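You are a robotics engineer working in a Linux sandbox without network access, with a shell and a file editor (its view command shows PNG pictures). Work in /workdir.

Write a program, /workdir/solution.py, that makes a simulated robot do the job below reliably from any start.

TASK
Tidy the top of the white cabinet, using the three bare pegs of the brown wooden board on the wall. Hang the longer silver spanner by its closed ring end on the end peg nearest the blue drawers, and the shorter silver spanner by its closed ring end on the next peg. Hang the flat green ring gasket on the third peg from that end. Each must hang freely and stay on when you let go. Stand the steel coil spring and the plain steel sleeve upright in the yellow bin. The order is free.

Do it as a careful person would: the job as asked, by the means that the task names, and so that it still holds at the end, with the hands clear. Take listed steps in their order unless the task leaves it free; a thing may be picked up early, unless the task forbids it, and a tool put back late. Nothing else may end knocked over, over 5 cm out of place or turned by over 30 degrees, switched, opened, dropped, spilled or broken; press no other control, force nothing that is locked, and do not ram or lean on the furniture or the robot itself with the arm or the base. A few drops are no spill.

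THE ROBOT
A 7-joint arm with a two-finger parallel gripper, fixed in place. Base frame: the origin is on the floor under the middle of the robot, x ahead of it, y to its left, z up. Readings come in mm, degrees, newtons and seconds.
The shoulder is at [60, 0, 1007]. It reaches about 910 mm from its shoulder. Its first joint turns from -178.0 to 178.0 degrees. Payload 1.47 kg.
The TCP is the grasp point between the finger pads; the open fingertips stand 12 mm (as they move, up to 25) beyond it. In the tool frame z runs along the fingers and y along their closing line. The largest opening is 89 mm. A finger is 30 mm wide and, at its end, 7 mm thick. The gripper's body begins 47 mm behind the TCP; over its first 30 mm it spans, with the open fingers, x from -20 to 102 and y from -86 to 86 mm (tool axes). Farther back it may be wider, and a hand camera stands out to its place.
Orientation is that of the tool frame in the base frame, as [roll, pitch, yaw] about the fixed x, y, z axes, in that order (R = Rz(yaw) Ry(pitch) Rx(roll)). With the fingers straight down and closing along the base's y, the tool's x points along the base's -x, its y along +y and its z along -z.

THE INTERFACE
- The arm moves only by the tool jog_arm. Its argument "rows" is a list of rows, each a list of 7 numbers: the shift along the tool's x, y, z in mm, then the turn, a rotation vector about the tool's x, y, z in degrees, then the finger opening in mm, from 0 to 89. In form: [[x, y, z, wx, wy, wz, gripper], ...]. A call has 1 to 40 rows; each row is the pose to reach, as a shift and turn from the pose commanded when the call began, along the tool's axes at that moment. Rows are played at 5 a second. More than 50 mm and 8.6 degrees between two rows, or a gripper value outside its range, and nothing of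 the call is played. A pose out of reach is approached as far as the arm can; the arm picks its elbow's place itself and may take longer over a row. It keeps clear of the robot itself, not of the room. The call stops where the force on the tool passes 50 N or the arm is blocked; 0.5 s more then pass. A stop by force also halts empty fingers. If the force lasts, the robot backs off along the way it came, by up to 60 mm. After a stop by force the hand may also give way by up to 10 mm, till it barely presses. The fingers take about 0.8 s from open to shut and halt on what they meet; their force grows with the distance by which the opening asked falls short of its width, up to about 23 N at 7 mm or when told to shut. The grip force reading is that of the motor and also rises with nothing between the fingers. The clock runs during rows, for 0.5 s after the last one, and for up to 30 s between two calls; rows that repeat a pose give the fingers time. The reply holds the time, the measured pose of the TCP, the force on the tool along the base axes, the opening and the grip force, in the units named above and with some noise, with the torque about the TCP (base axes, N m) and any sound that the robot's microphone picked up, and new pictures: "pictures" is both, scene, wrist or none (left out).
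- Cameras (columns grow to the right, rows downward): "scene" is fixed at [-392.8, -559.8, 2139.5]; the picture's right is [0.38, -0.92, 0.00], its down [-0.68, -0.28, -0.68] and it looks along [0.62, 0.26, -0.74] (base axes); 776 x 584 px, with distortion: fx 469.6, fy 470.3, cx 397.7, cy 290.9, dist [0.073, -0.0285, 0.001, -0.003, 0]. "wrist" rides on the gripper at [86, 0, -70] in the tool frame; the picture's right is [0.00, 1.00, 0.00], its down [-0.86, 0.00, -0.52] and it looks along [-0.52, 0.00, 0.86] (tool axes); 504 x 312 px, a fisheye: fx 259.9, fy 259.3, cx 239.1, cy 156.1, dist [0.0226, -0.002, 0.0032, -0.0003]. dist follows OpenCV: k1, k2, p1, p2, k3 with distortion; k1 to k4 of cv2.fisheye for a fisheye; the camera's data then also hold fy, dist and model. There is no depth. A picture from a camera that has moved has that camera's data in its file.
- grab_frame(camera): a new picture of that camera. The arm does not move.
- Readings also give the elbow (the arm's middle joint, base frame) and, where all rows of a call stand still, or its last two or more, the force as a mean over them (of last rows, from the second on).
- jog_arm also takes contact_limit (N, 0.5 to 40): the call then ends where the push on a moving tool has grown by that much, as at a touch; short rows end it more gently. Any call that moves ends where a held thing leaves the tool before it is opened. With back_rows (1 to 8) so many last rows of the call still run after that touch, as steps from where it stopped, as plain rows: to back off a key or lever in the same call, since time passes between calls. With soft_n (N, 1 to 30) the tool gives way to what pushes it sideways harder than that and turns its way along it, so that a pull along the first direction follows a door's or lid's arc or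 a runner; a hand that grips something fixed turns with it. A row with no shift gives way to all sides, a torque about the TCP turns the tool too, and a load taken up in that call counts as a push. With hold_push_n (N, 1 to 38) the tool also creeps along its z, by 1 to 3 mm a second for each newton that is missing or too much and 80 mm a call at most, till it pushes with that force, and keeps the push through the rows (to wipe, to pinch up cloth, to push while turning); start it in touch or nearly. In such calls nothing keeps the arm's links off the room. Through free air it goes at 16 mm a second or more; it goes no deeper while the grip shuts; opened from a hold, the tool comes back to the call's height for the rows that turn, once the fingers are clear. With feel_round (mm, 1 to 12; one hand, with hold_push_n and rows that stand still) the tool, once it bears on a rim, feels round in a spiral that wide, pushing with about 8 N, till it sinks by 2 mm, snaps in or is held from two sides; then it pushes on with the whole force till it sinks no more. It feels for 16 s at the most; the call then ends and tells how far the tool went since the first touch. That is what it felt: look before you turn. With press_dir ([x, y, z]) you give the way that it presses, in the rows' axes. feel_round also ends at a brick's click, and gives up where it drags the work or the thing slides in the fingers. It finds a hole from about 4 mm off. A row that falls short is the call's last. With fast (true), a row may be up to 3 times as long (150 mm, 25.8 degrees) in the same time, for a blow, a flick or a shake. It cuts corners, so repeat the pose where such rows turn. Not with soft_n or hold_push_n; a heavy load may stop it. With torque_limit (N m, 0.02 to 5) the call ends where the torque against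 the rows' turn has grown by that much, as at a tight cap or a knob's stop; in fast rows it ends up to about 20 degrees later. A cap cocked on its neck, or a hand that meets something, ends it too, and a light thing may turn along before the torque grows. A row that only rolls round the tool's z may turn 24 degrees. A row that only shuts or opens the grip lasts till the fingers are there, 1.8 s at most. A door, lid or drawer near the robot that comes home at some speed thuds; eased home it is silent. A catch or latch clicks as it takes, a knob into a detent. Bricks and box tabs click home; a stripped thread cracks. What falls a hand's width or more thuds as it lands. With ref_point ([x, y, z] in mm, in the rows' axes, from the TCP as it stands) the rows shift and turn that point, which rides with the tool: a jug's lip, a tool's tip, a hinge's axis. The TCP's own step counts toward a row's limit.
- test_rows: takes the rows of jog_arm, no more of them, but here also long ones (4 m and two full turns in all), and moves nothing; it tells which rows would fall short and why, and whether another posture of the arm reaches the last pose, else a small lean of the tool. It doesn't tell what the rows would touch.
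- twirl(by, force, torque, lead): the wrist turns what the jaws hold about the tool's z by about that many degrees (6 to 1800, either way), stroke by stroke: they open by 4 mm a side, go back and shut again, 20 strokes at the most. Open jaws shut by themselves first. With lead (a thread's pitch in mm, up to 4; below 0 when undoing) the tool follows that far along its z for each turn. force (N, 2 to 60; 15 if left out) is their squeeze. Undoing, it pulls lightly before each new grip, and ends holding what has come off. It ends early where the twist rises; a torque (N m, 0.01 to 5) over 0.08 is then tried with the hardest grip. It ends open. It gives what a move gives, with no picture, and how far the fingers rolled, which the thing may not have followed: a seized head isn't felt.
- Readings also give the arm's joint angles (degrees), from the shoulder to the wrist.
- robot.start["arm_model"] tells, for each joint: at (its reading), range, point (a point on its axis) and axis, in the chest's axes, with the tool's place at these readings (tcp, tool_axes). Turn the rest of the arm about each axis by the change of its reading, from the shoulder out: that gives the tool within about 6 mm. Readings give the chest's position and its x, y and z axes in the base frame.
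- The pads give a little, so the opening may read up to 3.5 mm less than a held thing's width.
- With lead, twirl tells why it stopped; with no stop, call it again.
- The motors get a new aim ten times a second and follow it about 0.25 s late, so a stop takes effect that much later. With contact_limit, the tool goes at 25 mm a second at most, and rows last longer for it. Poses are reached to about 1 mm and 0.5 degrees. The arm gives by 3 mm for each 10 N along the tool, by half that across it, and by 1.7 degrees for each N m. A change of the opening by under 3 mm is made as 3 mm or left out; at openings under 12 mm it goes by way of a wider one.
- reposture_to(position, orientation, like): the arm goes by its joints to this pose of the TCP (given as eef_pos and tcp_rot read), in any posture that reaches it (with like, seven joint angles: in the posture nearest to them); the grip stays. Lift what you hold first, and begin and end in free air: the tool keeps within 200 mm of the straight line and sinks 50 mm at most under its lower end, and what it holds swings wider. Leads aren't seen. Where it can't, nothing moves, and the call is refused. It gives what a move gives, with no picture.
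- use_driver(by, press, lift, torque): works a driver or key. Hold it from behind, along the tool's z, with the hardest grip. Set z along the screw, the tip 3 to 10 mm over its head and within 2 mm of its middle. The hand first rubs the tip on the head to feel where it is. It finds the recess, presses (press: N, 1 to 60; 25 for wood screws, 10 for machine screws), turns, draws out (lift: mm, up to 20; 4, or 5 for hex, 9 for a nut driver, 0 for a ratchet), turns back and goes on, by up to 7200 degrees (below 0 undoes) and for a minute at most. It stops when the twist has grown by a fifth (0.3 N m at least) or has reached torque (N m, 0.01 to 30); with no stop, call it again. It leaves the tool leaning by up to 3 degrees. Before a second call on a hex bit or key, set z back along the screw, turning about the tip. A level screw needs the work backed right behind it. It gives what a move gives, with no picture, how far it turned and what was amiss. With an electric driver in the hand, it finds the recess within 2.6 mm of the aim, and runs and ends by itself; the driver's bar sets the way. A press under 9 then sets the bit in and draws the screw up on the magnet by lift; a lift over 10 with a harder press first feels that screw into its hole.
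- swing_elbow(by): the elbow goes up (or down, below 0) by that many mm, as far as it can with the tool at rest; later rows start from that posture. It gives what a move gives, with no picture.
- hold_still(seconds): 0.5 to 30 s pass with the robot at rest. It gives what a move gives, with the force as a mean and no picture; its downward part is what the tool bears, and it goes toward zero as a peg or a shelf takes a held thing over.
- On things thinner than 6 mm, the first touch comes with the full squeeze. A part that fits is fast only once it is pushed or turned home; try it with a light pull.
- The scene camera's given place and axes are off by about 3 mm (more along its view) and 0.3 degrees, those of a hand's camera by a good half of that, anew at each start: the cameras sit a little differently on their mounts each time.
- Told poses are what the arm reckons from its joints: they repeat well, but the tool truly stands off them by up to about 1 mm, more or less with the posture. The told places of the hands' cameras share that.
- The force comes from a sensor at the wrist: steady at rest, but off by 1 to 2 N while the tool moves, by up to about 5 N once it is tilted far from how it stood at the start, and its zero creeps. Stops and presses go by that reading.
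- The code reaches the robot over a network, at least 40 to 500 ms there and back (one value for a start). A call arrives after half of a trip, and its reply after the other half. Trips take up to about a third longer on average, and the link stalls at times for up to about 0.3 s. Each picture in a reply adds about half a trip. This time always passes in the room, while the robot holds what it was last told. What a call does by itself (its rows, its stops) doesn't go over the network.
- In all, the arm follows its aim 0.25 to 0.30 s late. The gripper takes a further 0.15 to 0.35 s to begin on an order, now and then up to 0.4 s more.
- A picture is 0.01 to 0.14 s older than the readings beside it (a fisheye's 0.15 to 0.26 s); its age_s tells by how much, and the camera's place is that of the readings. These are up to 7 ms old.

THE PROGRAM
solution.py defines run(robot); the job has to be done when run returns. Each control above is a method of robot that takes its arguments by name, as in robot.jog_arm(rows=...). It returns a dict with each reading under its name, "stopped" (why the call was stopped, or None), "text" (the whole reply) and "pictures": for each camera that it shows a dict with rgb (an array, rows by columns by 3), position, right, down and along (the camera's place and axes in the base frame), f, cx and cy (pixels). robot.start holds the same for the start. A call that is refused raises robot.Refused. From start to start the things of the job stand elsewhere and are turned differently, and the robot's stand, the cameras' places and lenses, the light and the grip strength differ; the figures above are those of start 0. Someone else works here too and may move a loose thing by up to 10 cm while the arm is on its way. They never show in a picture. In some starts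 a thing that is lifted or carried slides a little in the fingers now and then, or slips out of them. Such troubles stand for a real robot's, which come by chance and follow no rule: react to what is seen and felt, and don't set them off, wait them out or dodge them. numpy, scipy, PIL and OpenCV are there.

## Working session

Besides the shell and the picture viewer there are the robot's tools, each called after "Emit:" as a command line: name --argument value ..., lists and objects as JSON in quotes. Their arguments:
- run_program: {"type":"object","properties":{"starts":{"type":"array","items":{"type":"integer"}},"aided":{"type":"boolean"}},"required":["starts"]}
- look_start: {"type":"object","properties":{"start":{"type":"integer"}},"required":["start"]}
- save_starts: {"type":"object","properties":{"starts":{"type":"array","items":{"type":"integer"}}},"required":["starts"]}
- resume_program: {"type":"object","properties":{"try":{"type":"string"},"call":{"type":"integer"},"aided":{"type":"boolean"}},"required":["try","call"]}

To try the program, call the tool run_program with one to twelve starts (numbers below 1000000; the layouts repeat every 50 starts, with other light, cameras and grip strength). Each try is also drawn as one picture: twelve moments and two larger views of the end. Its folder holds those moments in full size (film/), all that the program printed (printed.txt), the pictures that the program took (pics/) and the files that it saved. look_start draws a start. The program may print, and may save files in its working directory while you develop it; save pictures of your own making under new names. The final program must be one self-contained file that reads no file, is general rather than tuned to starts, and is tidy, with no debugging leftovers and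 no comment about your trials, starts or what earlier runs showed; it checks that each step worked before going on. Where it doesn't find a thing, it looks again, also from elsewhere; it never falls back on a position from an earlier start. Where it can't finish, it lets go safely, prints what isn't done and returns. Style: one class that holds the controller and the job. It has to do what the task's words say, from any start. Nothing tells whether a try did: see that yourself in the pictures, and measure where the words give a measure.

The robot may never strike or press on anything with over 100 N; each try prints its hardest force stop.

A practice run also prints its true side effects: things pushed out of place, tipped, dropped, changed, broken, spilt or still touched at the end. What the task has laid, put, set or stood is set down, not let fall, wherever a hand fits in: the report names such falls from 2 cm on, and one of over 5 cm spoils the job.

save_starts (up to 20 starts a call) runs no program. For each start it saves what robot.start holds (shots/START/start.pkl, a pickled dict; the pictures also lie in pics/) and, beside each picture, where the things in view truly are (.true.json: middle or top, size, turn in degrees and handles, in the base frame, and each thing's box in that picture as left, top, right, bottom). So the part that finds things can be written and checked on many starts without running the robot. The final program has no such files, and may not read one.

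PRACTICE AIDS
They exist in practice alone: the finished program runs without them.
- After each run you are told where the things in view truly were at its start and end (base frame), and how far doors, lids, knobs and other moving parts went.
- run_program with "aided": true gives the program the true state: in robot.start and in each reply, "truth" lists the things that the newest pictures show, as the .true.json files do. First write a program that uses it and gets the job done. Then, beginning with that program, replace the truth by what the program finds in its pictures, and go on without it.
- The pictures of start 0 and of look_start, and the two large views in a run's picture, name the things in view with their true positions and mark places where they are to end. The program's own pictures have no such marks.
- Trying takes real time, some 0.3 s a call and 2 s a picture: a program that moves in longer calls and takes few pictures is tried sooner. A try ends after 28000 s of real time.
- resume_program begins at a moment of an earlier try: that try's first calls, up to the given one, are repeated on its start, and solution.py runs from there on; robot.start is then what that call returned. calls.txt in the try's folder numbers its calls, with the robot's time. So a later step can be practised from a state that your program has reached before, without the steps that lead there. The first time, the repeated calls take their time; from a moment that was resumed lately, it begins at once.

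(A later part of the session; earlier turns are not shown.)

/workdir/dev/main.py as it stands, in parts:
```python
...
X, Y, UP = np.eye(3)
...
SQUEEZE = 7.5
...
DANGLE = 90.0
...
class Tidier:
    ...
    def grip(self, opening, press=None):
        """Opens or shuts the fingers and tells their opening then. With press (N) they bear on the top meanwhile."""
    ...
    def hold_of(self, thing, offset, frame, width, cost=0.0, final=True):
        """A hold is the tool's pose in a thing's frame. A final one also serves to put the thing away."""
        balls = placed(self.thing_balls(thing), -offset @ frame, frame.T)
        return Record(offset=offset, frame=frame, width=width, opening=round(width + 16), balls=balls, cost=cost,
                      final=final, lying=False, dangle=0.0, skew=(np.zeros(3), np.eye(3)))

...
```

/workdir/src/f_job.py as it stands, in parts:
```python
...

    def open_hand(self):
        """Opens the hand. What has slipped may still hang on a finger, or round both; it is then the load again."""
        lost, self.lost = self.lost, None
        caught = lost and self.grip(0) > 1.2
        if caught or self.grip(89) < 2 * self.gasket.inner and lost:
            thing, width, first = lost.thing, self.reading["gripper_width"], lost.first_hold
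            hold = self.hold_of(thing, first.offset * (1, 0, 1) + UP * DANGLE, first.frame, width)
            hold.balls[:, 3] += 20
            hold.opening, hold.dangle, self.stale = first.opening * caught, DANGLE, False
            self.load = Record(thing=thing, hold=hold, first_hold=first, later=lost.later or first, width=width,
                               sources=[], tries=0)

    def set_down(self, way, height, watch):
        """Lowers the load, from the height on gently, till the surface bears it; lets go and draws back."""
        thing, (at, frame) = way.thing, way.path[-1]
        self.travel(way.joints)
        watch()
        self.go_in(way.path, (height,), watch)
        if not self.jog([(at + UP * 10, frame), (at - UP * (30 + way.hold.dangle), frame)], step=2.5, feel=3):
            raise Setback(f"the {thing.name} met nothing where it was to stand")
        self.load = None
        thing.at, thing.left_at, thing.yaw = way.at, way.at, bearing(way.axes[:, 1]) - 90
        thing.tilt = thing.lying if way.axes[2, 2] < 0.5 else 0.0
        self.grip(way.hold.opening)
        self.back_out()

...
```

```bash
cd /workdir && grep -vE "locate|look \[" runs/040_start39/calls.log | sed -E 's/>in_halves>sweep//g; s/real.*//' | cut -c1-185 | head -14; grep -E "TRUTH|PLAN|SAY|grip |left the tool|slide" runs/040_start39/calls.log | sed -E 's/>in_halves>sweep//g; s/real.*//; s/q \[[^]]*\]//' | cut -c1-150
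```

```text
SAY STAGED
1 open_hand>grip jog 4 t 226.3 at [ -95.3 -310.4 1414. ] q [  27  -29    3  123  134   46 -104] F [2.1, 3.7, 0.7] w 25.2   
2 park>set_down>travel>get_to>sweep>jog jog 10 t 230.2 at [-126.4 -471.5 1483.1] q [  20  -42  -11  125  114   57 -106] F [2.2, 3.7, 0.6] w 25.2   
3 park>set_down>travel>get_to>sweep rep 0 t 231.3 at [-126.3 -473.  1483.3] q [  33  -44  -17  124  110   50 -108] F [2.1, 3.7, 0.6] w 25.2   
4 park>set_down>travel>get_to>sweep>jog jog 10 t 234.1 at [-134.7 -642.9 1464.9] q [  28  -51  -37  125   94   64 -114] F [2.2, 3.7, 0.9] w 25.2   
5 park>set_down>travel>get_to>sweep rep 0 t 235.0 at [-135.9 -642.9 1465.6] q [  28  -51  -37  125   94   64 -114] F [2.2, 3.8, 0.8] w 25.2   
6 park>set_down>travel>get_to>sweep>jog jog 10 t 238.1 at [-133.9 -723.9 1359.2] q [  33  -52  -59  128   80   80 -141] F [2.1, 4.0, 0.8] w 25.2   
7 park>set_down>travel>get_to>sweep rep 0 t 239.4 at [-135.1 -724.1 1359.6] q [  31  -50  -59  128   81   82 -141] F [2.0, 3.8, 0.8] w 0.0 the held thing left the tool; the commanded po
SAY Setback: the ring gasket left the fingers.
8 open_hand>grip jog 4 t 241.0 at [-135.2 -724.2 1359.6] q [  31  -50  -59  128   81   82 -141] F [2.0, 3.7, 1.2] w 0.0   
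9 open_hand>grip jog 4 t 247.3 at [-134.9 -724.4 1359.6] q [  31  -50  -59  128   81   82 -141] F [2.2, 3.8, 0.8] w 31.5   
10 park>set_down>travel>get_to>sweep rep 0 t 250.1 at [-139.7 -716.  1347.7] q [  35  -50  -62  125   74   87 -149] F [1.9, 3.7, 0.6] w 31.5   
11 park>set_down>travel>get_to>sweep>jog jog 10 t 253.4 at [ -83.9 -875.8 1333.7] q [  44  -47  -78  110   74   79 -160] F [2.3, 3.8, 0.8] w 31.5   
12 park>set_down>travel>get_to>sweep rep 0 t 254.3 at [ -84.  -875.7 1333.8] q [  44  -48  -78  111   73   78 -160] F [2.5, 4.2, 1.1] w 31.5   
SAY STAGED
1 open_hand>grip jog 4 t 226.3 at [ -95.3 -310.4 1414. ]  F [2.1, 3.7, 0.7] w 25.2   
7 park>set_down>travel>get_to>sweep rep 0 t 239.4 at [-135.1 -724.1 1359.6]  F [2.0, 3.8, 0.8] w 0.0 the held thing left the tool; the commanded pose 
SAY Setback: the ring gasket left the fingers.
8 open_hand>grip jog 4 t 241.0 at [-135.2 -724.2 1359.6]  F [2.0, 3.7, 1.2] w 0.0   
9 open_hand>grip jog 4 t 247.3 at [-134.9 -724.4 1359.6]  F [2.2, 3.8, 0.8] w 31.5   
22 park>set_down>grip jog 4 t 284.2 at [ -60.1 -719.8  924.6]  F [0.2, 0.0, 0.2] w 0.0   
PLAN ring gasket tilt 0  cost 0 merit 38 
27 take>grip jog 4 t 294.1 at [ -60.4 -682.9 1023.6]  F [0.4, 0.1, -0.1] w 44.4   
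38 take>grip jog 8 t 310.2 at [ -59.8 -684.4  925. ]  F [1.5, -0.8, 4.1] w 28.7   
62 hang>grip jog 4 t 350.5 at [-300.5  -63.1 1371. ]  F [1.4, 2.8, 0.7] w 43.8   
PLAN coil spring tilt 35  cost 4 merit 31 
69 take>grip jog 4 t 365.9 at [  81.3 -860.7 1039.1]  F [1.5, 0.4, 0.3] w 59.5   
79 take>grip jog 4 t 384.0 at [ 226.1 -921.4  937.9]  F [1.4, 0.5, 0.3] w 43.8   
   slide true [-0.7 -0.6  0.4] tilt 0
   slide true [-0.9  0.3  0.2] tilt 0
87 stand_in_bin>set_down>go_in>jog jog 10 t 399.8 at [   41.3 -1112.   1011.3]  F [1.1, 0.2, 0.3] w 36.4 stopped in row 5: the held thing left the too
SAY Setback: the coil spring left the fingers.
89 open_hand>grip jog 4 t 403.7 at [   40.6 -1112.6  1042.7]  F [1.2, 0.1, 0.1] w 0.0   
90 open_hand>grip jog 4 t 406.2 at [   40.6 -1112.6  1042.7]  F [1.1, 0.1, 0.1] w 88.5   
PLAN coil spring tilt 12  cost 2 merit 37 
109 take>grip jog 4 t 442.0 at [   40.1 -1113.3  1043.8]  F [0.6, -0.3, -0.1] w 59.5   
119 take>grip jog 4 t 455.8 at [   43.1 -1114.6   943.9]  F [0.7, 0.1, -0.1] w 43.0   
   slide true [-1.4  0.3 -0.5] tilt 1
   slide true [-1.1 -0.  -0.3] tilt 1
   slide true [-1.6 -0.4 -0.5] tilt 0
130 stand_in_bin>set_down>grip jog 4 t 474.4 at [   53.2 -1122.    944.1]  F [0.6, 0.0, 0.1] w 59.5   
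PLAN sleeve tilt 50  cost 9 merit 27 
137 take>grip jog 4 t 488.4 at [  82.7 -568.6 1068.8]  F [1.8, 1.0, 0.5] w 59.5   
147 take>grip jog 4 t 508.1 at [ 272.8 -640.1  968.5]  F [1.7, 1.0, 0.5] w 43.8   
148 take>back_out>jog jog 27 t 509.9 at [ 238.4 -675.8 1009.4]  F [2.0, 0.6, 0.5] w 36.4 stopped in row 6: the held thing left the tool; the commanded
SAY Setback: the sleeve left the fingers.
150 open_hand>grip jog 4 t 517.0 at [  83.  -633.5 1068.8]  F [1.9, 1.0, 0.3] w 0.0   
151 open_hand>grip jog 4 t 519.5 at [  83.  -633.5 1068.8]  F [1.9, 1.0, 0.3] w 88.9   
   TRUTH moved sleeve [807.0, -9.0, 935.0] [788.0, -34.0, 935.0] tilt 0
PLAN sleeve tilt 45  cost 9 merit 29 
172 take>grip jog 4 t 554.0 at [  75.  -659.3 1069. ]  F [1.8, 0.9, 0.0] w 59.5   
182 take>grip jog 4 t 572.5 at [ 253.9 -668.   969.6]  F [2.0, 0.9, 0.5] w 42.7   
   slide true [ 1.7 -0.1  0.1] tilt 1
   slide true [ 1.7 -0.2 -0.4] tilt 0
   slide true [ 1.7 -0.4 -0.3] tilt 1
196 stand_in_bin>set_down>grip jog 4 t 600.8 at [   81.5 -1056.6   973.8]  F [0.7, -0.4, 0.5] w 60.5   
SAY True
```

```bash
cd /workdir && cat > /tmp/p2.py <<'E'
exec(open('/tmp/ed.py').read())
a=open('src/f_job.py').read(); i=a.index('    def open_hand'); j=a.index('    def set_down')
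a=a[:i]+'''    def open_hand(self):
        """Opens the hand. What has slipped may still hang on a finger, or round both; it is then the load again."""
        lost, self.lost = self.lost, None
        caught = bool(lost) and self.grip(0) > 1.2
        if not caught:
            self.grip(89)
        elif self.reading["gripper_width"] > 20:
            self.grip(self.reading["gripper_width"] - SQUEEZE + 2)
        width = self.reading["gripper_width"]
        if lost and width < 2 * self.gasket.inner:
            first = lost.first_hold
            hold = self.hold_of(lost.thing, first.offset * (1, 0, 1) + UP * DANGLE, first.frame, width)
            hold.balls[:, 3] += 20
            hold.opening, hold.dangle, self.stale = first.opening * caught, DANGLE, False
            self.load = Record(thing=lost.thing, hold=hold, first_hold=first, later=lost.later or first, width=width,
                               sources=[], tries=0)

'''+a[j:]
open('src/f_job.py','w').write(a)
E
python /tmp/p2.py && python dev/off.py && cp /tmp/stub.py solution.py && cat solution.py && cp -r src /tmp/src_v7
```

```text
import sys; sys.path.insert(0,'/workdir/dev')
from traced import run
```

Emit:
run_program --starts '[32,81,83,89,86,87,88,84]' --aided true

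```text
start 32: the program ran to its end; ended at 676 s after 326 calls; force stops 0; side effects: none; picture: runs/041_start32/film.png
truly, at the start (base frame, mm): twenty-two millimeter ring spanner middle [352.0, -346.0, 903.0], turned -45.0 degrees; seal ring board sixth peg top [756.0, 84.0, 1404.0], turned -135.0 degrees; fourteen millimeter ring spanner middle [252.0, -388.0, 903.0], turned -45.0 degrees; seal ring board fifth peg top [664.0, 176.0, 1404.0], turned -135.0 degrees; ring gasket middle [111.0, -388.0, 901.0], turned 126.0 degrees; seal ring board fourth peg top [572.0, 268.0, 1404.0], turned -135.0 degrees; seal spring middle [76.0, -521.0, 925.0], turned -52.0 degrees; yellow parts bin middle [258.0, -749.0, 935.0], turned -77.0 degrees; sleeve for shrinking middle [434.0, -581.0, 935.0], turned 44.0 degrees; o-ring middle [481.0, 361.0, 1379.0], turned 135.0 degrees; o-ring middle [492.0, 372.0, 1379.0], turned 135.0 degrees
truly, at the end (base frame, mm): twenty-two millimeter ring spanner middle [758.0, 86.0, 1267.0], turned 63.0 degrees; seal ring board sixth peg top [756.0, 84.0, 1404.0], turned -135.0 degrees; fourteen millimeter ring spanner middle [665.0, 178.0, 1311.0], turned 88.0 degrees; seal ring board fifth peg top [664.0, 176.0, 1404.0], turned -135.0 degrees; ring gasket middle [571.0, 267.0, 1370.0], turned -45.0 degrees; seal ring board fourth peg top [572.0, 268.0, 1404.0], turned -135.0 degrees; seal spring middle [260.0, -774.0, 929.0], turned -60.0 degrees; yellow parts bin middle [258.0, -749.0, 935.0], turned -77.0 degrees; sleeve for shrinking middle [199.0, -761.0, 939.0], turned 67.0 degrees; o-ring middle [481.0, 361.0, 1379.0], turned 135.0 degrees; o-ring middle [492.0, 372.0, 1379.0], turned 135.0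 degrees; o-ring middle [389.0, 453.0, 1379.0], turned 135.0 degrees; o-ring middle [400.0, 464.0, 1379.0], turned 135.0 degrees
truly, parts that move: o-ring drawer bank number nineteen drawer slides from 0 (shut) to 158 (open) mm: 0 at the start, 0 to 0 on the way, 0 at the end; o-ring drawer bank number thirty-two drawer slides from 0 (shut) to 158 (open) mm: 0 at the start, 0 to 0 on the way, 0 at the end; o-ring drawer bank number thirty-one drawer slides from 0 (shut) to 158 (open) mm: 0 at the start, 0 to 0 on the way, 0 at the end; o-ring drawer bank number twenty-six drawer slides from 0 (shut) to 158 (open) mm: 0 at the start, 0 to 0 on the way, 0 at the end; o-ring drawer bank number twenty-five drawer slides from 0 (shut) to 158 (open) mm: 0 at the start, 0 to 0 on the way, 0 at the end; o-ring drawer bank number thirty-three drawer slides from 0 (shut) to 158 (open) mm: 0 at the start, 0 to 0 on the way, 0 at the end; o-ring drawer bank number twenty drawer slides from 0 (shut) to 158 (open) mm: 0 at the start, 0 to 0 on the way, 0 at the end; o-ring drawer bank number twenty-seven drawer slides from 0 (shut) to 158 (open) mm: 0 at the start, 0 to 0 on the way, 0 at the end
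Setback: the shorter spanner left the fingers. [93]
Setback: the ring gasket left the fingers. [185]
All is done. [327]
real 589s robot 675s calls 327

start 81: the program ran to its end; ended at 408 s after 244 calls; force stops 0; side effects: none; picture: runs/041_start81/film.png
truly, at the start (base frame, mm): twenty-two millimeter ring spanner middle [360.0, -408.0, 903.0], turned -45.0 degrees; seal ring board sixth peg top [756.0, 13.0, 1404.0], turned -135.0 degrees; fourteen millimeter ring spanner middle [260.0, -450.0, 903.0], turned -45.0 degrees; seal ring board fifth peg top [664.0, 105.0, 1404.0], turned -135.0 degrees; ring gasket middle [84.0, -494.0, 901.0], turned -105.0 degrees; seal ring board fourth peg top [572.0, 197.0, 1404.0], turned -135.0 degrees; seal spring middle [284.0, -595.0, 925.0], turned 160.0 degrees; yellow parts bin middle [195.0, -808.0, 935.0], turned 122.0 degrees; sleeve for shrinking middle [554.0, -612.0, 935.0], turned -175.0 degrees; o-ring middle [481.0, 290.0, 1379.0], turned 135.0 degrees; o-ring middle [492.0, 301.0, 1379.0], turned 135.0 degrees; o-ring middle [389.0, 382.0, 1379.0], turned 135.0 degrees
truly, at the end (base frame, mm): twenty-two millimeter ring spanner middle [757.0, 16.0, 1267.0], turned 136.0 degrees; seal ring board sixth peg top [756.0, 13.0, 1404.0], turned -135.0 degrees; fourteen millimeter ring spanner middle [666.0, 107.0, 1311.0], turned 112.0 degrees; seal ring board fifth peg top [664.0, 105.0, 1404.0], turned -135.0 degrees; ring gasket middle [570.0, 195.0, 1370.0], turned -44.0 degrees; seal ring board fourth peg top [572.0, 197.0, 1404.0], turned -135.0 degrees; seal spring middle [240.0, -813.0, 929.0], turned 147.0 degrees; yellow parts bin middle [195.0, -808.0, 935.0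], turned 122.0 degrees; sleeve for shrinking middle [174.0, -820.0, 939.0], turned -156.0 degrees; o-ring middle [481.0, 290.0, 1379.0], turned 135.0 degrees; o-ring middle [492.0, 301.0, 1379.0], turned 135.0 degrees; o-ring middle [389.0, 382.0, 1379.0], turned 135.0 degrees; o-ring middle [400.0, 393.0, 1379.0], turned 135.0 degrees
truly, parts that move: o-ring drawer bank number nineteen drawer slides from 0 (shut) to 158 (open) mm: 0 at the start, 0 to 0 on the way, 0 at the end; o-ring drawer bank number thirteen drawer slides from 0 (shut) to 158 (open) mm: 0 at the start, 0 to 0 on the way, 0 at the end; o-ring drawer bank number thirty-two drawer slides from 0 (shut) to 158 (open) mm: 0 at the start, 0 to 0 on the way, 0 at the end; o-ring drawer bank number thirty-three drawer slides from 0 (shut) to 158 (open) mm: 0 at the start, 0 to 0 on the way, 0 at the end; o-ring drawer bank number twenty-six drawer slides from 0 (shut) to 158 (open) mm: 0 at the start, 0 to 0 on the way, 0 at the end; o-ring drawer bank number thirty-one drawer slides from 0 (shut) to 158 (open) mm: 0 at the start, 0 to 0 on the way, 0 at the end; o-ring drawer bank number twenty-seven drawer slides from 0 (shut) to 158 (open) mm: 0 at the start, 0 to 0 on the way, 0 at the end; o-ring drawer bank number twenty-five drawer slides from 0 (shut) to 158 (open) mm: 0 at the start, 0 to 0 on the way, 0 at the end
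All is done. [245]
real 415s robot 408s calls 245

start 83: the program ran to its end; ended at 536 s after 280 calls; force stops 0; side effects: none; picture: runs/041_start83/film.png
truly, at the start (base frame, mm): twenty-two millimeter ring spanner middle [613.0, -20.0, 903.0], turned 0.0 degrees; seal ring board sixth peg top [575.0, 594.0, 1404.0], turned -90.0 degrees; fourteen millimeter ring spanner middle [509.0, -97.0, 903.0], turned 6.0 degrees; seal ring board fifth peg top [445.0, 594.0, 1404.0], turned -90.0 degrees; ring gasket middle [484.0, -253.0, 901.0], turned -149.0 degrees; seal ring board fourth peg top [315.0, 594.0, 1404.0], turned -90.0 degrees; seal spring middle [525.0, -411.0, 925.0], turned 140.0 degrees; yellow parts bin middle [703.0, -371.0, 935.0], turned -79.0 degrees; sleeve for shrinking middle [848.0, 10.0, 935.0], turned 75.0 degrees; o-ring drawer bank number thirty-one drawer middle [783.0, 88.0, 1251.0], slid to 0.0 (shut 0.0, open 158.0); o-ring drawer bank number twenty-five drawer middle [783.0, 88.0, 1346.0], slid to 0.0 (shut 0.0, open 158.0); o-ring drawer bank number thirty-two drawer middle [783.0, -67.0, 1251.0], slid to 0.0 (shut 0.0, open 158.0); o-ring drawer bank number twenty-six drawer middle [783.0, -67.0, 1346.0], slid to 0.0 (shut 0.0, open 158.0); o-ring drawer bank number nineteen drawer middle [783.0, 88.0, 1441.0], slid to 0.0 (shut 0.0, open 158.0); o-ring drawer bank number twenty drawer middle [783.0, -67.0, 1441.0], slid to 0.0 (shut 0.0, open 158.0)
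truly, at the end (base frame, mm): twenty-two millimeter ring spanner middle [575.0, 595.0, 1267.0], turned -11.0 degrees; seal ring board sixth peg top [575.0, 594.0, 1404.0], turned -90.0 degrees; fourteen millimeter ring spanner middle [445.0, 595.0, 1311.0], turned -61.0 degrees; seal ring board fifth peg top [445.0, 594.0, 1404.0], turned -90.0 degrees; ring gasket middle [315.0, 592.0, 1374.0], turned 0.0 degrees; seal ring board fourth peg top [315.0, 594.0, 1404.0], turned -90.0 degrees; seal spring middle [670.0, -373.0, 929.0], turned 92.0 degrees; yellow parts bin middle [703.0, -371.0, 935.0], turned -79.0 degrees; sleeve for shrinking middle [759.0, -361.0, 939.0], turned 66.0 degrees; o-ring middle [185.0, 595.0, 1379.0], turned -180.0 degrees; o-ring middle [185.0, 611.0, 1379.0], turned 180.0 degrees; o-ring middle [55.0, 595.0, 1379.0], turned -180.0 degrees; o-ring middle [55.0, 611.0, 1379.0], turned 180.0 degrees
truly, parts that move: o-ring drawer bank number thirty-one drawer slides from 0 (shut) to 158 (open) mm: 0 at the start, 0 to 0 on the way, 0 at the end; o-ring drawer bank number twenty-five drawer slides from 0 (shut) to 158 (open) mm: 0 at the start, 0 to 0 on the way, 0 at the end; o-ring drawer bank number thirty-two drawer slides from 0 (shut) to 158 (open) mm: 0 at the start, 0 to 0 on the way, 0 at the end; o-ring drawer bank number twenty-six drawer slides from 0 (shut) to 158 (open) mm: 0 at the start, 0 to 0 on the way, 0 at the end; o-ring drawer bank number nineteen drawer slides from 0 (shut) to 158 (open) mm: 0 at the start, 0 to 0 on the way, 0 at the end; o-ring drawer bank number twenty drawer slides from 0 (shut) to 158 (open) mm: 0 at the start, 0 to 0 on the way, 0 at the end; o-ring drawer bank number thirteen drawer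 slides from 0 (shut) to 158 (open) mm: 0 at the start, 0 to 0 on the way, 0 at the end; o-ring drawer bank number thirty-three drawer slides from 0 (shut) to 158 (open) mm: 0 at the start, 0 to 0 on the way, 0 at the end
Setback: the coil spring is not seen where it was. [228]
All is done. [281]
real 500s robot 536s calls 281

start 89: the program ran to its end; ended at 453 s after 265 calls; force stops 0; side effects: none; picture: runs/041_start89/film.png
truly, at the start (base frame, mm): twenty-two millimeter ring spanner middle [543.0, 11.0, 903.0], turned 0.0 degrees; seal ring board sixth peg top [525.0, 594.0, 1404.0], turned -90.0 degrees; fourteen millimeter ring spanner middle [528.0, -129.0, 903.0], turned 3.0 degrees; seal ring board fifth peg top [395.0, 594.0, 1404.0], turned -90.0 degrees; ring gasket middle [479.0, -255.0, 901.0], turned -173.0 degrees; seal ring board fourth peg top [265.0, 594.0, 1404.0], turned -90.0 degrees; seal spring middle [754.0, -288.0, 925.0], turned 102.0 degrees; yellow parts bin middle [587.0, -449.0, 935.0], turned -52.0 degrees; sleeve for shrinking middle [807.0, -9.0, 935.0], turned 92.0 degrees; o-ring drawer bank number thirty-one drawer middle [733.0, 88.0, 1251.0], slid to 0.0 (shut 0.0, open 158.0); o-ring drawer bank number twenty-five drawer middle [733.0, 88.0, 1346.0], slid to 0.0 (shut 0.0, open 158.0); o-ring drawer bank number thirty-two drawer middle [733.0, -67.0, 1251.0], slid to 0.0 (shut 0.0, open 158.0); o-ring drawer bank number twenty-six drawer middle [733.0, -67.0, 1346.0], slid to 0.0 (shut 0.0, open 158.0); o-ring drawer bank number nineteen drawer middle [733.0, 88.0, 1441.0], slid to 0.0 (shut 0.0, open 158.0); o-ring drawer bank number twenty drawer middle [733.0, -67.0, 1441.0], slid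 to 0.0 (shut 0.0, open 158.0); o-ring drawer bank number thirteen drawer middle [733.0, 88.0, 1536.0], slid to 0.0 (shut 0.0, open 158.0)
truly, at the end (base frame, mm): twenty-two millimeter ring spanner middle [525.0, 596.0, 1267.0], turned 5.0 degrees; seal ring board sixth peg top [525.0, 594.0, 1404.0], turned -90.0 degrees; fourteen millimeter ring spanner middle [395.0, 595.0, 1311.0], turned 168.0 degrees; seal ring board fifth peg top [395.0, 594.0, 1404.0], turned -90.0 degrees; ring gasket middle [265.0, 591.0, 1370.0], turned -159.0 degrees; seal ring board fourth peg top [265.0, 594.0, 1404.0], turned -90.0 degrees; seal spring middle [579.0, -487.0, 929.0], turned 81.0 degrees; yellow parts bin middle [587.0, -449.0, 935.0], turned -52.0 degrees; sleeve for shrinking middle [611.0, -431.0, 939.0], turned 13.0 degrees; o-ring middle [135.0, 595.0, 1379.0], turned -180.0 degrees; o-ring middle [135.0, 611.0, 1379.0], turned 180.0 degrees; o-ring middle [5.0, 595.0, 1379.0], turned -180.0 degrees; o-ring middle [5.0, 611.0, 1379.0], turned 180.0 degrees
truly, parts that move: o-ring drawer bank number thirty-one drawer slides from 0 (shut) to 158 (open) mm: 0 at the start, 0 to 0 on the way, 0 at the end; o-ring drawer bank number twenty-five drawer slides from 0 (shut) to 158 (open) mm: 0 at the start, 0 to 0 on the way, 0 at the end; o-ring drawer bank number thirty-two drawer slides from 0 (shut) to 158 (open) mm: 0 at the start, 0 to 0 on the way, 0 at the end; o-ring drawer bank number twenty-six drawer slides from 0 (shut) to 158 (open) mm: 0 at the start, 0 to 0 on the way, 0 at the end; o-ring drawer bank number nineteen drawer slides from 0 (shut) to 158 (open) mm: 0 at the start, 0 to 0 on the way, 0 at the end; o-ring drawer bank number twenty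 drawer slides from 0 (shut) to 158 (open) mm: 0 at the start, 0 to 0 on the way, 0 at the end; o-ring drawer bank number thirteen drawer slides from 0 (shut) to 158 (open) mm: 0 at the start, 0 to 0 on the way, 0 at the end; o-ring drawer bank number thirty-three drawer slides from 0 (shut) to 158 (open) mm: 0 at the start, 0 to 0 on the way, 0 at the end
Setback: the sleeve is not seen where it was. [205]
All is done. [266]
real 465s robot 453s calls 266

start 86: the program ran to its end; ended at 2082 s after 1213 calls; force stops 0; side effects: hung gasket was dropped, not set down; picture: runs/041_start86/film.png
truly, at the start (base frame, mm): twenty-two millimeter ring spanner middle [469.0, -438.0, 903.0], turned 138.0 degrees; seal ring board sixth peg top [827.0, 13.0, 1404.0], turned -135.0 degrees; fourteen millimeter ring spanner middle [328.0, -453.0, 903.0], turned -45.0 degrees; seal ring board fifth peg top [735.0, 105.0, 1404.0], turned -135.0 degrees; ring gasket middle [201.0, -509.0, 901.0], turned -63.0 degrees; seal ring board fourth peg top [643.0, 197.0, 1404.0], turned -135.0 degrees; seal spring middle [495.0, -677.0, 925.0], turned 69.0 degrees; yellow parts bin middle [82.0, -827.0, 935.0], turned 124.0 degrees; sleeve for shrinking middle [426.0, -771.0, 935.0], turned -55.0 degrees; o-ring middle [552.0, 290.0, 1379.0], turned 135.0 degrees; o-ring middle [563.0, 301.0, 1379.0], turned 135.0 degrees
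truly, at the end (base frame, mm): twenty-two millimeter ring spanner middle [828.0, 15.0, 1266.0], turned -42.0 degrees; seal ring board sixth peg top [827.0, 13.0, 1404.0], turned -135.0 degrees; fourteen millimeter ring spanner middle [736.0, 107.0, 1311.0], turned 106.0 degrees; seal ring board fifth peg top [735.0, 105.0, 1404.0], turned -135.0 degrees; ring gasket middle [403.0, -639.0, 901.0], turned -37.0 degrees; seal ring board fourth peg top [643.0, 197.0, 1404.0], turned -135.0 degrees; seal spring middle [62.0, -840.0, 929.0], turned 76.0 degrees; yellow parts bin middle [82.0, -827.0, 935.0], turned 124.0 degrees; sleeve for shrinking middle [135.0, -792.0, 939.0], turned -115.0 degrees; o-ring drawer bank number thirty-two drawer middle [506.0, -601.0, 1251.0], slid to 0.0 (shut 0.0, open 158.0); o-ring drawer bank number thirty-three drawer middle [396.0, -711.0, 1251.0], slid to 0.0 (shut 0.0, open 158.0); seal parts cabinet carbon rings drawer middle [190.0, -614.0, 794.0], slid to 0.0 (shut 0.0, open 396.0); o-ring drawer bank number thirty-one drawer middle [616.0, -492.0, 1251.0], slid to 0.0 (shut 0.0, open 158.0); o-ring drawer bank number twenty-six drawer middle [506.0, -601.0, 1346.0], slid to 0.0 (shut 0.0, open 158.0); o-ring drawer bank number twenty-seven drawer middle [396.0, -711.0, 1346.0], slid to 0.0 (shut 0.0, open 158.0); o-ring drawer bank number thirty-four drawer middle [287.0, -821.0, 1251.0], slid to 0.0 (shut 0.0, open 158.0)
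truly, parts that move: o-ring drawer bank number nineteen drawer slides from 0 (shut) to 158 (open) mm: 0 at the start, 0 to 0 on the way, 0 at the end; o-ring drawer bank number twenty-five drawer slides from 0 (shut) to 158 (open) mm: 0 at the start, 0 to 0 on the way, 0 at the end; o-ring drawer bank number thirty-two drawer slides from 0 (shut) to 158 (open) mm: 0 at the start, 0 to 0 on the way, 0 at the end; o-ring drawer bank number thirty-three drawer slides from 0 (shut) to 158 (open) mm: 0 at the start, 0 to 0 on the way, 0 at the end; o-ring drawer bank number twenty-six drawer slides from 0 (shut) to 158 (open) mm: 0 at the start, 0 to 0 on the way, 0 at the end; o-ring drawer bank number thirty-one drawer slides from 0 (shut) to 158 (open) mm: 0 at the start, 0 to 0 on the way, 0 at the end; o-ring drawer bank number twenty-seven drawer slides from 0 (shut) to 158 (open) mm: 0 at the start, 0 to 0 on the way, 0 at the end; o-ring drawer bank number twenty drawer slides from 0 (shut) to 158 (open) mm: 0 at the start, 0 to 0 on the way, 0 at the end
Setback: the ring gasket left the fingers. [156]
Setback: the ring gasket left the fingers. [198]
Setback: the fingers shut to 21 mm at the ring gasket. [231]
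Setback: the fingers shut to 21 mm at the ring gasket. [264]
Setback: the ring gasket left the fingers. [297]
Setback: the fingers shut to 23 mm at the ring gasket. [399]
Setback: the ring gasket left the fingers. [432]
Setback: the fingers shut to 23 mm at the ring gasket. [467]
Setback: the fingers shut to 23 mm at the ring gasket. [501]
Setback: the ring gasket left the fingers. [535]
Setback: the fingers shut to 23 mm at the ring gasket. [571]
Setback: the fingers shut to 23 mm at the ring gasket. [605]
Setback: the ring gasket left the fingers. [638]
Setback: the fingers shut to 23 mm at the ring gasket. [672]
Setback: the ring gasket left the fingers. [705]
Setback: the fingers shut to 23 mm at the ring gasket. [739]
Setback: the fingers shut to 23 mm at the ring gasket. [773]
Setback: the fingers shut to 23 mm at the ring gasket. [807]
Setback: the fingers shut to 23 mm at the ring gasket. [840]
Setback: the fingers shut to 23 mm at the ring gasket. [873]
Setback: the fingers shut to 23 mm at the ring gasket. [908]
Setback: the ring gasket left the fingers. [941]
Setback: the fingers shut to 23 mm at the ring gasket. [975]
Setback: the ring gasket left the fingers. [1008]
Setback: the fingers shut to 23 mm at the ring gasket. [1044]
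Setback: the ring gasket left the fingers. [1079]
Setback: the fingers shut to 23 mm at the ring gasket. [1114]
Setback: the fingers shut to 23 mm at the ring gasket. [1147]
Setback: the fingers shut to 23 mm at the ring gasket. [1180]
Setback: the fingers shut to 23 mm at the ring gasket. [1213]
Not done: the ring gasket is not hanging on its peg. [1214]
The job could not be seen through. [1214]
real 1675s robot 2082s calls 1214

start 87: the program ran to its end; ended at 694 s after 336 calls; force stops 0; side effects: none; picture: runs/041_start87/film.png
truly, at the start (base frame, mm): twenty-two millimeter ring spanner middle [412.0, -331.0, 903.0], turned -42.0 degrees; seal ring board sixth peg top [827.0, 84.0, 1404.0], turned -135.0 degrees; fourteen millimeter ring spanner middle [282.0, -381.0, 903.0], turned -45.0 degrees; seal ring board fifth peg top [735.0, 176.0, 1404.0], turned -135.0 degrees; ring gasket middle [221.0, -477.0, 901.0], turned 99.0 degrees; seal ring board fourth peg top [643.0, 268.0, 1404.0], turned -135.0 degrees; seal spring middle [432.0, -623.0, 925.0], turned -104.0 degrees; yellow parts bin middle [289.0, -726.0, 935.0], turned -139.0 degrees; sleeve for shrinking middle [488.0, -690.0, 935.0], turned 48.0 degrees; o-ring middle [552.0, 361.0, 1379.0], turned 135.0 degrees
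truly, at the end (base frame, mm): twenty-two millimeter ring spanner middle [828.0, 85.0, 1267.0], turned -120.0 degrees; seal ring board sixth peg top [827.0, 84.0, 1404.0], turned -135.0 degrees; fourteen millimeter ring spanner middle [735.0, 177.0, 1311.0], turned -81.0 degrees; seal ring board fifth peg top [735.0, 176.0, 1404.0], turned -135.0 degrees; ring gasket middle [640.0, 265.0, 1374.0], turned 136.0 degrees; seal ring board fourth peg top [643.0, 268.0, 1404.0], turned -135.0 degrees; seal spring middle [307.0, -747.0, 929.0], turned -111.0 degrees; yellow parts bin middle [289.0, -726.0, 935.0], turned -139.0 degrees; sleeve for shrinking middle [250.0, -680.0, 939.0], turned -42.0 degrees; o-ring drawer bank number thirty-four drawer middle [287.0, -750.0, 1251.0], slid to 0.0 (shut 0.0, open 158.0); o-ring drawer bank number thirty-three drawer middle [396.0, -640.0, 1251.0], slid to 0.0 (shut 0.0, open 158.0); seal parts cabinet carbon rings drawer middle [190.0, -544.0, 794.0], slid to 0.0 (shut 0.0, open 396.0); packing foam middle [184.0, -919.0, 913.0]; o-ring drawer bank number thirty-five drawer middle [177.0, -859.0, 1251.0], slid to 0.0 (shut 0.0, open 158.0); o-ring drawer bank number twenty-eight drawer middle [287.0, -750.0, 1346.0], slid to 0.0 (shut 0.0, open 158.0); stubby screwdriver middle [-80.0, -627.0, 916.0], turned -135.0 degrees
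truly, parts that move: o-ring drawer bank number nineteen drawer slides from 0 (shut) to 158 (open) mm: 0 at the start, 0 to 0 on the way, 0 at the end; o-ring drawer bank number thirty-two drawer slides from 0 (shut) to 158 (open) mm: 0 at the start, 0 to 0 on the way, 0 at the end; o-ring drawer bank number thirty-one drawer slides from 0 (shut) to 158 (open) mm: 0 at the start, 0 to 0 on the way, 0 at the end; o-ring drawer bank number twenty-six drawer slides from 0 (shut) to 158 (open) mm: 0 at the start, 0 to 0 on the way, 0 at the end; o-ring drawer bank number twenty-five drawer slides from 0 (shut) to 158 (open) mm: 0 at the start, 0 to 0 on the way, 0 at the end; o-ring drawer bank number thirty-three drawer slides from 0 (shut) to 158 (open) mm: 0 at the start, 0 to 0 on the way, 0 at the end; o-ring drawer bank number twenty drawer slides from 0 (shut) to 158 (open) mm: 0 at the start, 0 to 0 on the way, 0 at the end; o-ring drawer bank number twenty-seven drawer slides from 0 (shut) to 158 (open) mm: 0 at the start, 0 to 0 on the way, 0 at the end
Setback: the sleeve left the fingers. [217]
Setback: the sleeve has slid down in the fingers. [287]
All is done. [337]
real 733s robot 693s calls 337

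start 88: the program ran to its end; ended at 485 s after 263 calls; force stops 0; side effects: none; picture: runs/041_start88/film.png
truly, at the start (base frame, mm): twenty-two millimeter ring spanner middle [521.0, -120.0, 903.0], turned 0.0 degrees; seal ring board sixth peg top [475.0, 494.0, 1404.0], turned -90.0 degrees; fourteen millimeter ring spanner middle [473.0, -206.0, 903.0], turned -16.0 degrees; seal ring board fifth peg top [345.0, 494.0, 1404.0], turned -90.0 degrees; ring gasket middle [387.0, -353.0, 901.0], turned 29.0 degrees; seal ring board fourth peg top [215.0, 494.0, 1404.0], turned -90.0 degrees; seal spring middle [730.0, -386.0, 925.0], turned -46.0 degrees; yellow parts bin middle [548.0, -462.0, 935.0], turned 5.0 degrees; sleeve for shrinking middle [707.0, -154.0, 935.0], turned 90.0 degrees; o-ring drawer bank number thirty-one drawer middle [683.0, -12.0, 1251.0], slid to 0.0 (shut 0.0, open 158.0); o-ring drawer bank number twenty-five drawer middle [683.0, -12.0, 1346.0], slid to 0.0 (shut 0.0, open 158.0); o-ring drawer bank number thirty-two drawer middle [683.0, -167.0, 1251.0], slid to 0.0 (shut 0.0, open 158.0); o-ring drawer bank number nineteen drawer middle [683.0, -12.0, 1441.0], slid to 0.0 (shut 0.0, open 158.0); o-ring drawer bank number twenty-six drawer middle [683.0, -167.0, 1346.0], slid to 0.0 (shut 0.0, open 158.0)
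truly, at the end (base frame, mm): twenty-two millimeter ring spanner middle [475.0, 495.0, 1267.0], turned -103.0 degrees; seal ring board sixth peg top [475.0, 494.0, 1404.0], turned -90.0 degrees; fourteen millimeter ring spanner middle [345.0, 496.0, 1311.0], turned -144.0 degrees; seal ring board fifth peg top [345.0, 494.0, 1404.0], turned -90.0 degrees; ring gasket middle [215.0, 491.0, 1374.0], turned -180.0 degrees; seal ring board fourth peg top [215.0, 494.0, 1404.0], turned -90.0 degrees; seal spring middle [541.0, -430.0, 929.0], turned -68.0 degrees; yellow parts bin middle [548.0, -462.0, 935.0], turned 5.0 degrees; sleeve for shrinking middle [550.0, -522.0, 939.0], turned 17.0 degrees; o-ring middle [85.0, 495.0, 1379.0], turned -180.0 degrees; o-ring middle [85.0, 511.0, 1379.0], turned 180.0 degrees; o-ring middle [-45.0, 495.0, 1379.0], turned -180.0 degrees; o-ring middle [-45.0, 511.0, 1379.0], turned 180.0 degrees
truly, parts that move: o-ring drawer bank number thirty-one drawer slides from 0 (shut) to 158 (open) mm: 0 at the start, 0 to 0 on the way, 0 at the end; o-ring drawer bank number twenty-five drawer slides from 0 (shut) to 158 (open) mm: 0 at the start, 0 to 0 on the way, 0 at the end; o-ring drawer bank number thirty-two drawer slides from 0 (shut) to 158 (open) mm: 0 at the start, 0 to 0 on the way, 0 at the end; o-ring drawer bank number nineteen drawer slides from 0 (shut) to 158 (open) mm: 0 at the start, 0 to 0 on the way, 0 at the end; o-ring drawer bank number twenty-six drawer slides from 0 (shut) to 158 (open) mm: 0 at the start, 0 to 0 on the way, 0 at the end; o-ring drawer bank number thirty-three drawer slides from 0 (shut) to 158 (open) mm: 0 at the start, 0 to 0 on the way, 0 at the end; o-ring drawer bank number twenty-seven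 drawer slides from 0 (shut) to 158 (open) mm: 0 at the start, 0 to 0 on the way, 0 at the end; o-ring drawer bank number twenty drawer slides from 0 (shut) to 158 (open) mm: 0 at the start, 0 to 0 on the way, 0 at the end
All is done. [264]
real 475s robot 484s calls 264

start 84: the program ran to its end; ended at 449 s after 259 calls; force stops 0; side effects: none; picture: runs/041_start84/film.png
truly, at the start (base frame, mm): twenty-two millimeter ring spanner middle [593.0, -6.0, 903.0], turned 0.0 degrees; seal ring board sixth peg top [575.0, 594.0, 1404.0], turned -90.0 degrees; fourteen millimeter ring spanner middle [591.0, -148.0, 903.0], turned -87.0 degrees; seal ring board fifth peg top [445.0, 594.0, 1404.0], turned -90.0 degrees; ring gasket middle [468.0, -188.0, 901.0], turned -78.0 degrees; seal ring board fourth peg top [315.0, 594.0, 1404.0], turned -90.0 degrees; seal spring middle [730.0, -76.0, 925.0], turned -61.0 degrees; yellow parts bin middle [765.0, -355.0, 935.0], turned -110.0 degrees; sleeve for shrinking middle [800.0, 29.0, 935.0], turned -81.0 degrees; o-ring drawer bank number thirty-one drawer middle [783.0, 88.0, 1251.0], slid to 0.0 (shut 0.0, open 158.0); o-ring drawer bank number twenty-five drawer middle [783.0, 88.0, 1346.0], slid to 0.0 (shut 0.0, open 158.0); o-ring drawer bank number thirty-two drawer middle [783.0, -67.0, 1251.0], slid to 0.0 (shut 0.0, open 158.0); o-ring drawer bank number twenty-six drawer middle [783.0, -67.0, 1346.0], slid to 0.0 (shut 0.0, open 158.0); o-ring drawer bank number nineteen drawer middle [783.0, 88.0, 1441.0], slid to 0.0 (shut 0.0, open 158.0)
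truly, at the end (base frame, mm): twenty-two millimeter ring spanner middle [576.0, 595.0, 1267.0], turned -47.0 degrees; seal ring board sixth peg top [575.0, 594.0, 1404.0], turned -90.0 degrees; fourteen millimeter ring spanner middle [445.0, 596.0, 1311.0], turned 151.0 degrees; seal ring board fifth peg top [445.0, 594.0, 1404.0], turned -90.0 degrees; ring gasket middle [314.0, 592.0, 1373.0], turned -2.0 degrees; seal ring board fourth peg top [315.0, 594.0, 1404.0], turned -90.0 degrees; seal spring middle [708.0, -334.0, 929.0], turned -67.0 degrees; yellow parts bin middle [765.0, -355.0, 935.0], turned -110.0 degrees; sleeve for shrinking middle [791.0, -364.0, 939.0], turned -109.0 degrees; o-ring drawer bank number thirty-four drawer middle [783.0, -377.0, 1251.0], slid to 0.0 (shut 0.0, open 158.0); seal parts cabinet carbon rings drawer middle [569.0, -300.0, 794.0], slid to 0.0 (shut 0.0, open 396.0); o-ring drawer bank number thirty-three drawer middle [783.0, -222.0, 1251.0], slid to 0.0 (shut 0.0, open 158.0); packing foam middle [830.0, -570.0, 913.0]; o-ring drawer bank number thirty-five drawer middle [783.0, -532.0, 1251.0], slid to 0.0 (shut 0.0, open 158.0); stubby screwdriver middle [470.0, -536.0, 916.0], turned -90.0 degrees; o-ring drawer bank number twenty-eight drawer middle [783.0, -377.0, 1346.0], slid to 0.0 (shut 0.0, open 158.0)
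truly, parts that move: o-ring drawer bank number thirty-one drawer slides from 0 (shut) to 158 (open) mm: 0 at the start, 0 to 0 on the way, 0 at the end; o-ring drawer bank number twenty-five drawer slides from 0 (shut) to 158 (open) mm: 0 at the start, 0 to 0 on the way, 0 at the end; o-ring drawer bank number thirty-two drawer slides from 0 (shut) to 158 (open) mm: 0 at the start, 0 to 0 on the way, 0 at the end; o-ring drawer bank number twenty-six drawer slides from 0 (shut) to 158 (open) mm: 0 at the start, 0 to 0 on the way, 0 at the end; o-ring drawer bank number nineteen drawer slides from 0 (shut) to 158 (open) mm: 0 at the start, 0 to 0 on the way, 0 at the end; o-ring drawer bank number thirteen drawer slides from 0 (shut) to 158 (open) mm: 0 at the start, 0 to 0 on the way, 0 at the end; o-ring drawer bank number thirty-three drawer slides from 0 (shut) to 158 (open) mm: 0 at the start, 0 to 0 on the way, 0 at the end; o-ring drawer bank number twenty-seven drawer slides from 0 (shut) to 158 (open) mm: 0 at the start, 0 to 0 on the way, 0 at the end
All is done. [260]
real 441s robot 449s calls 260
```

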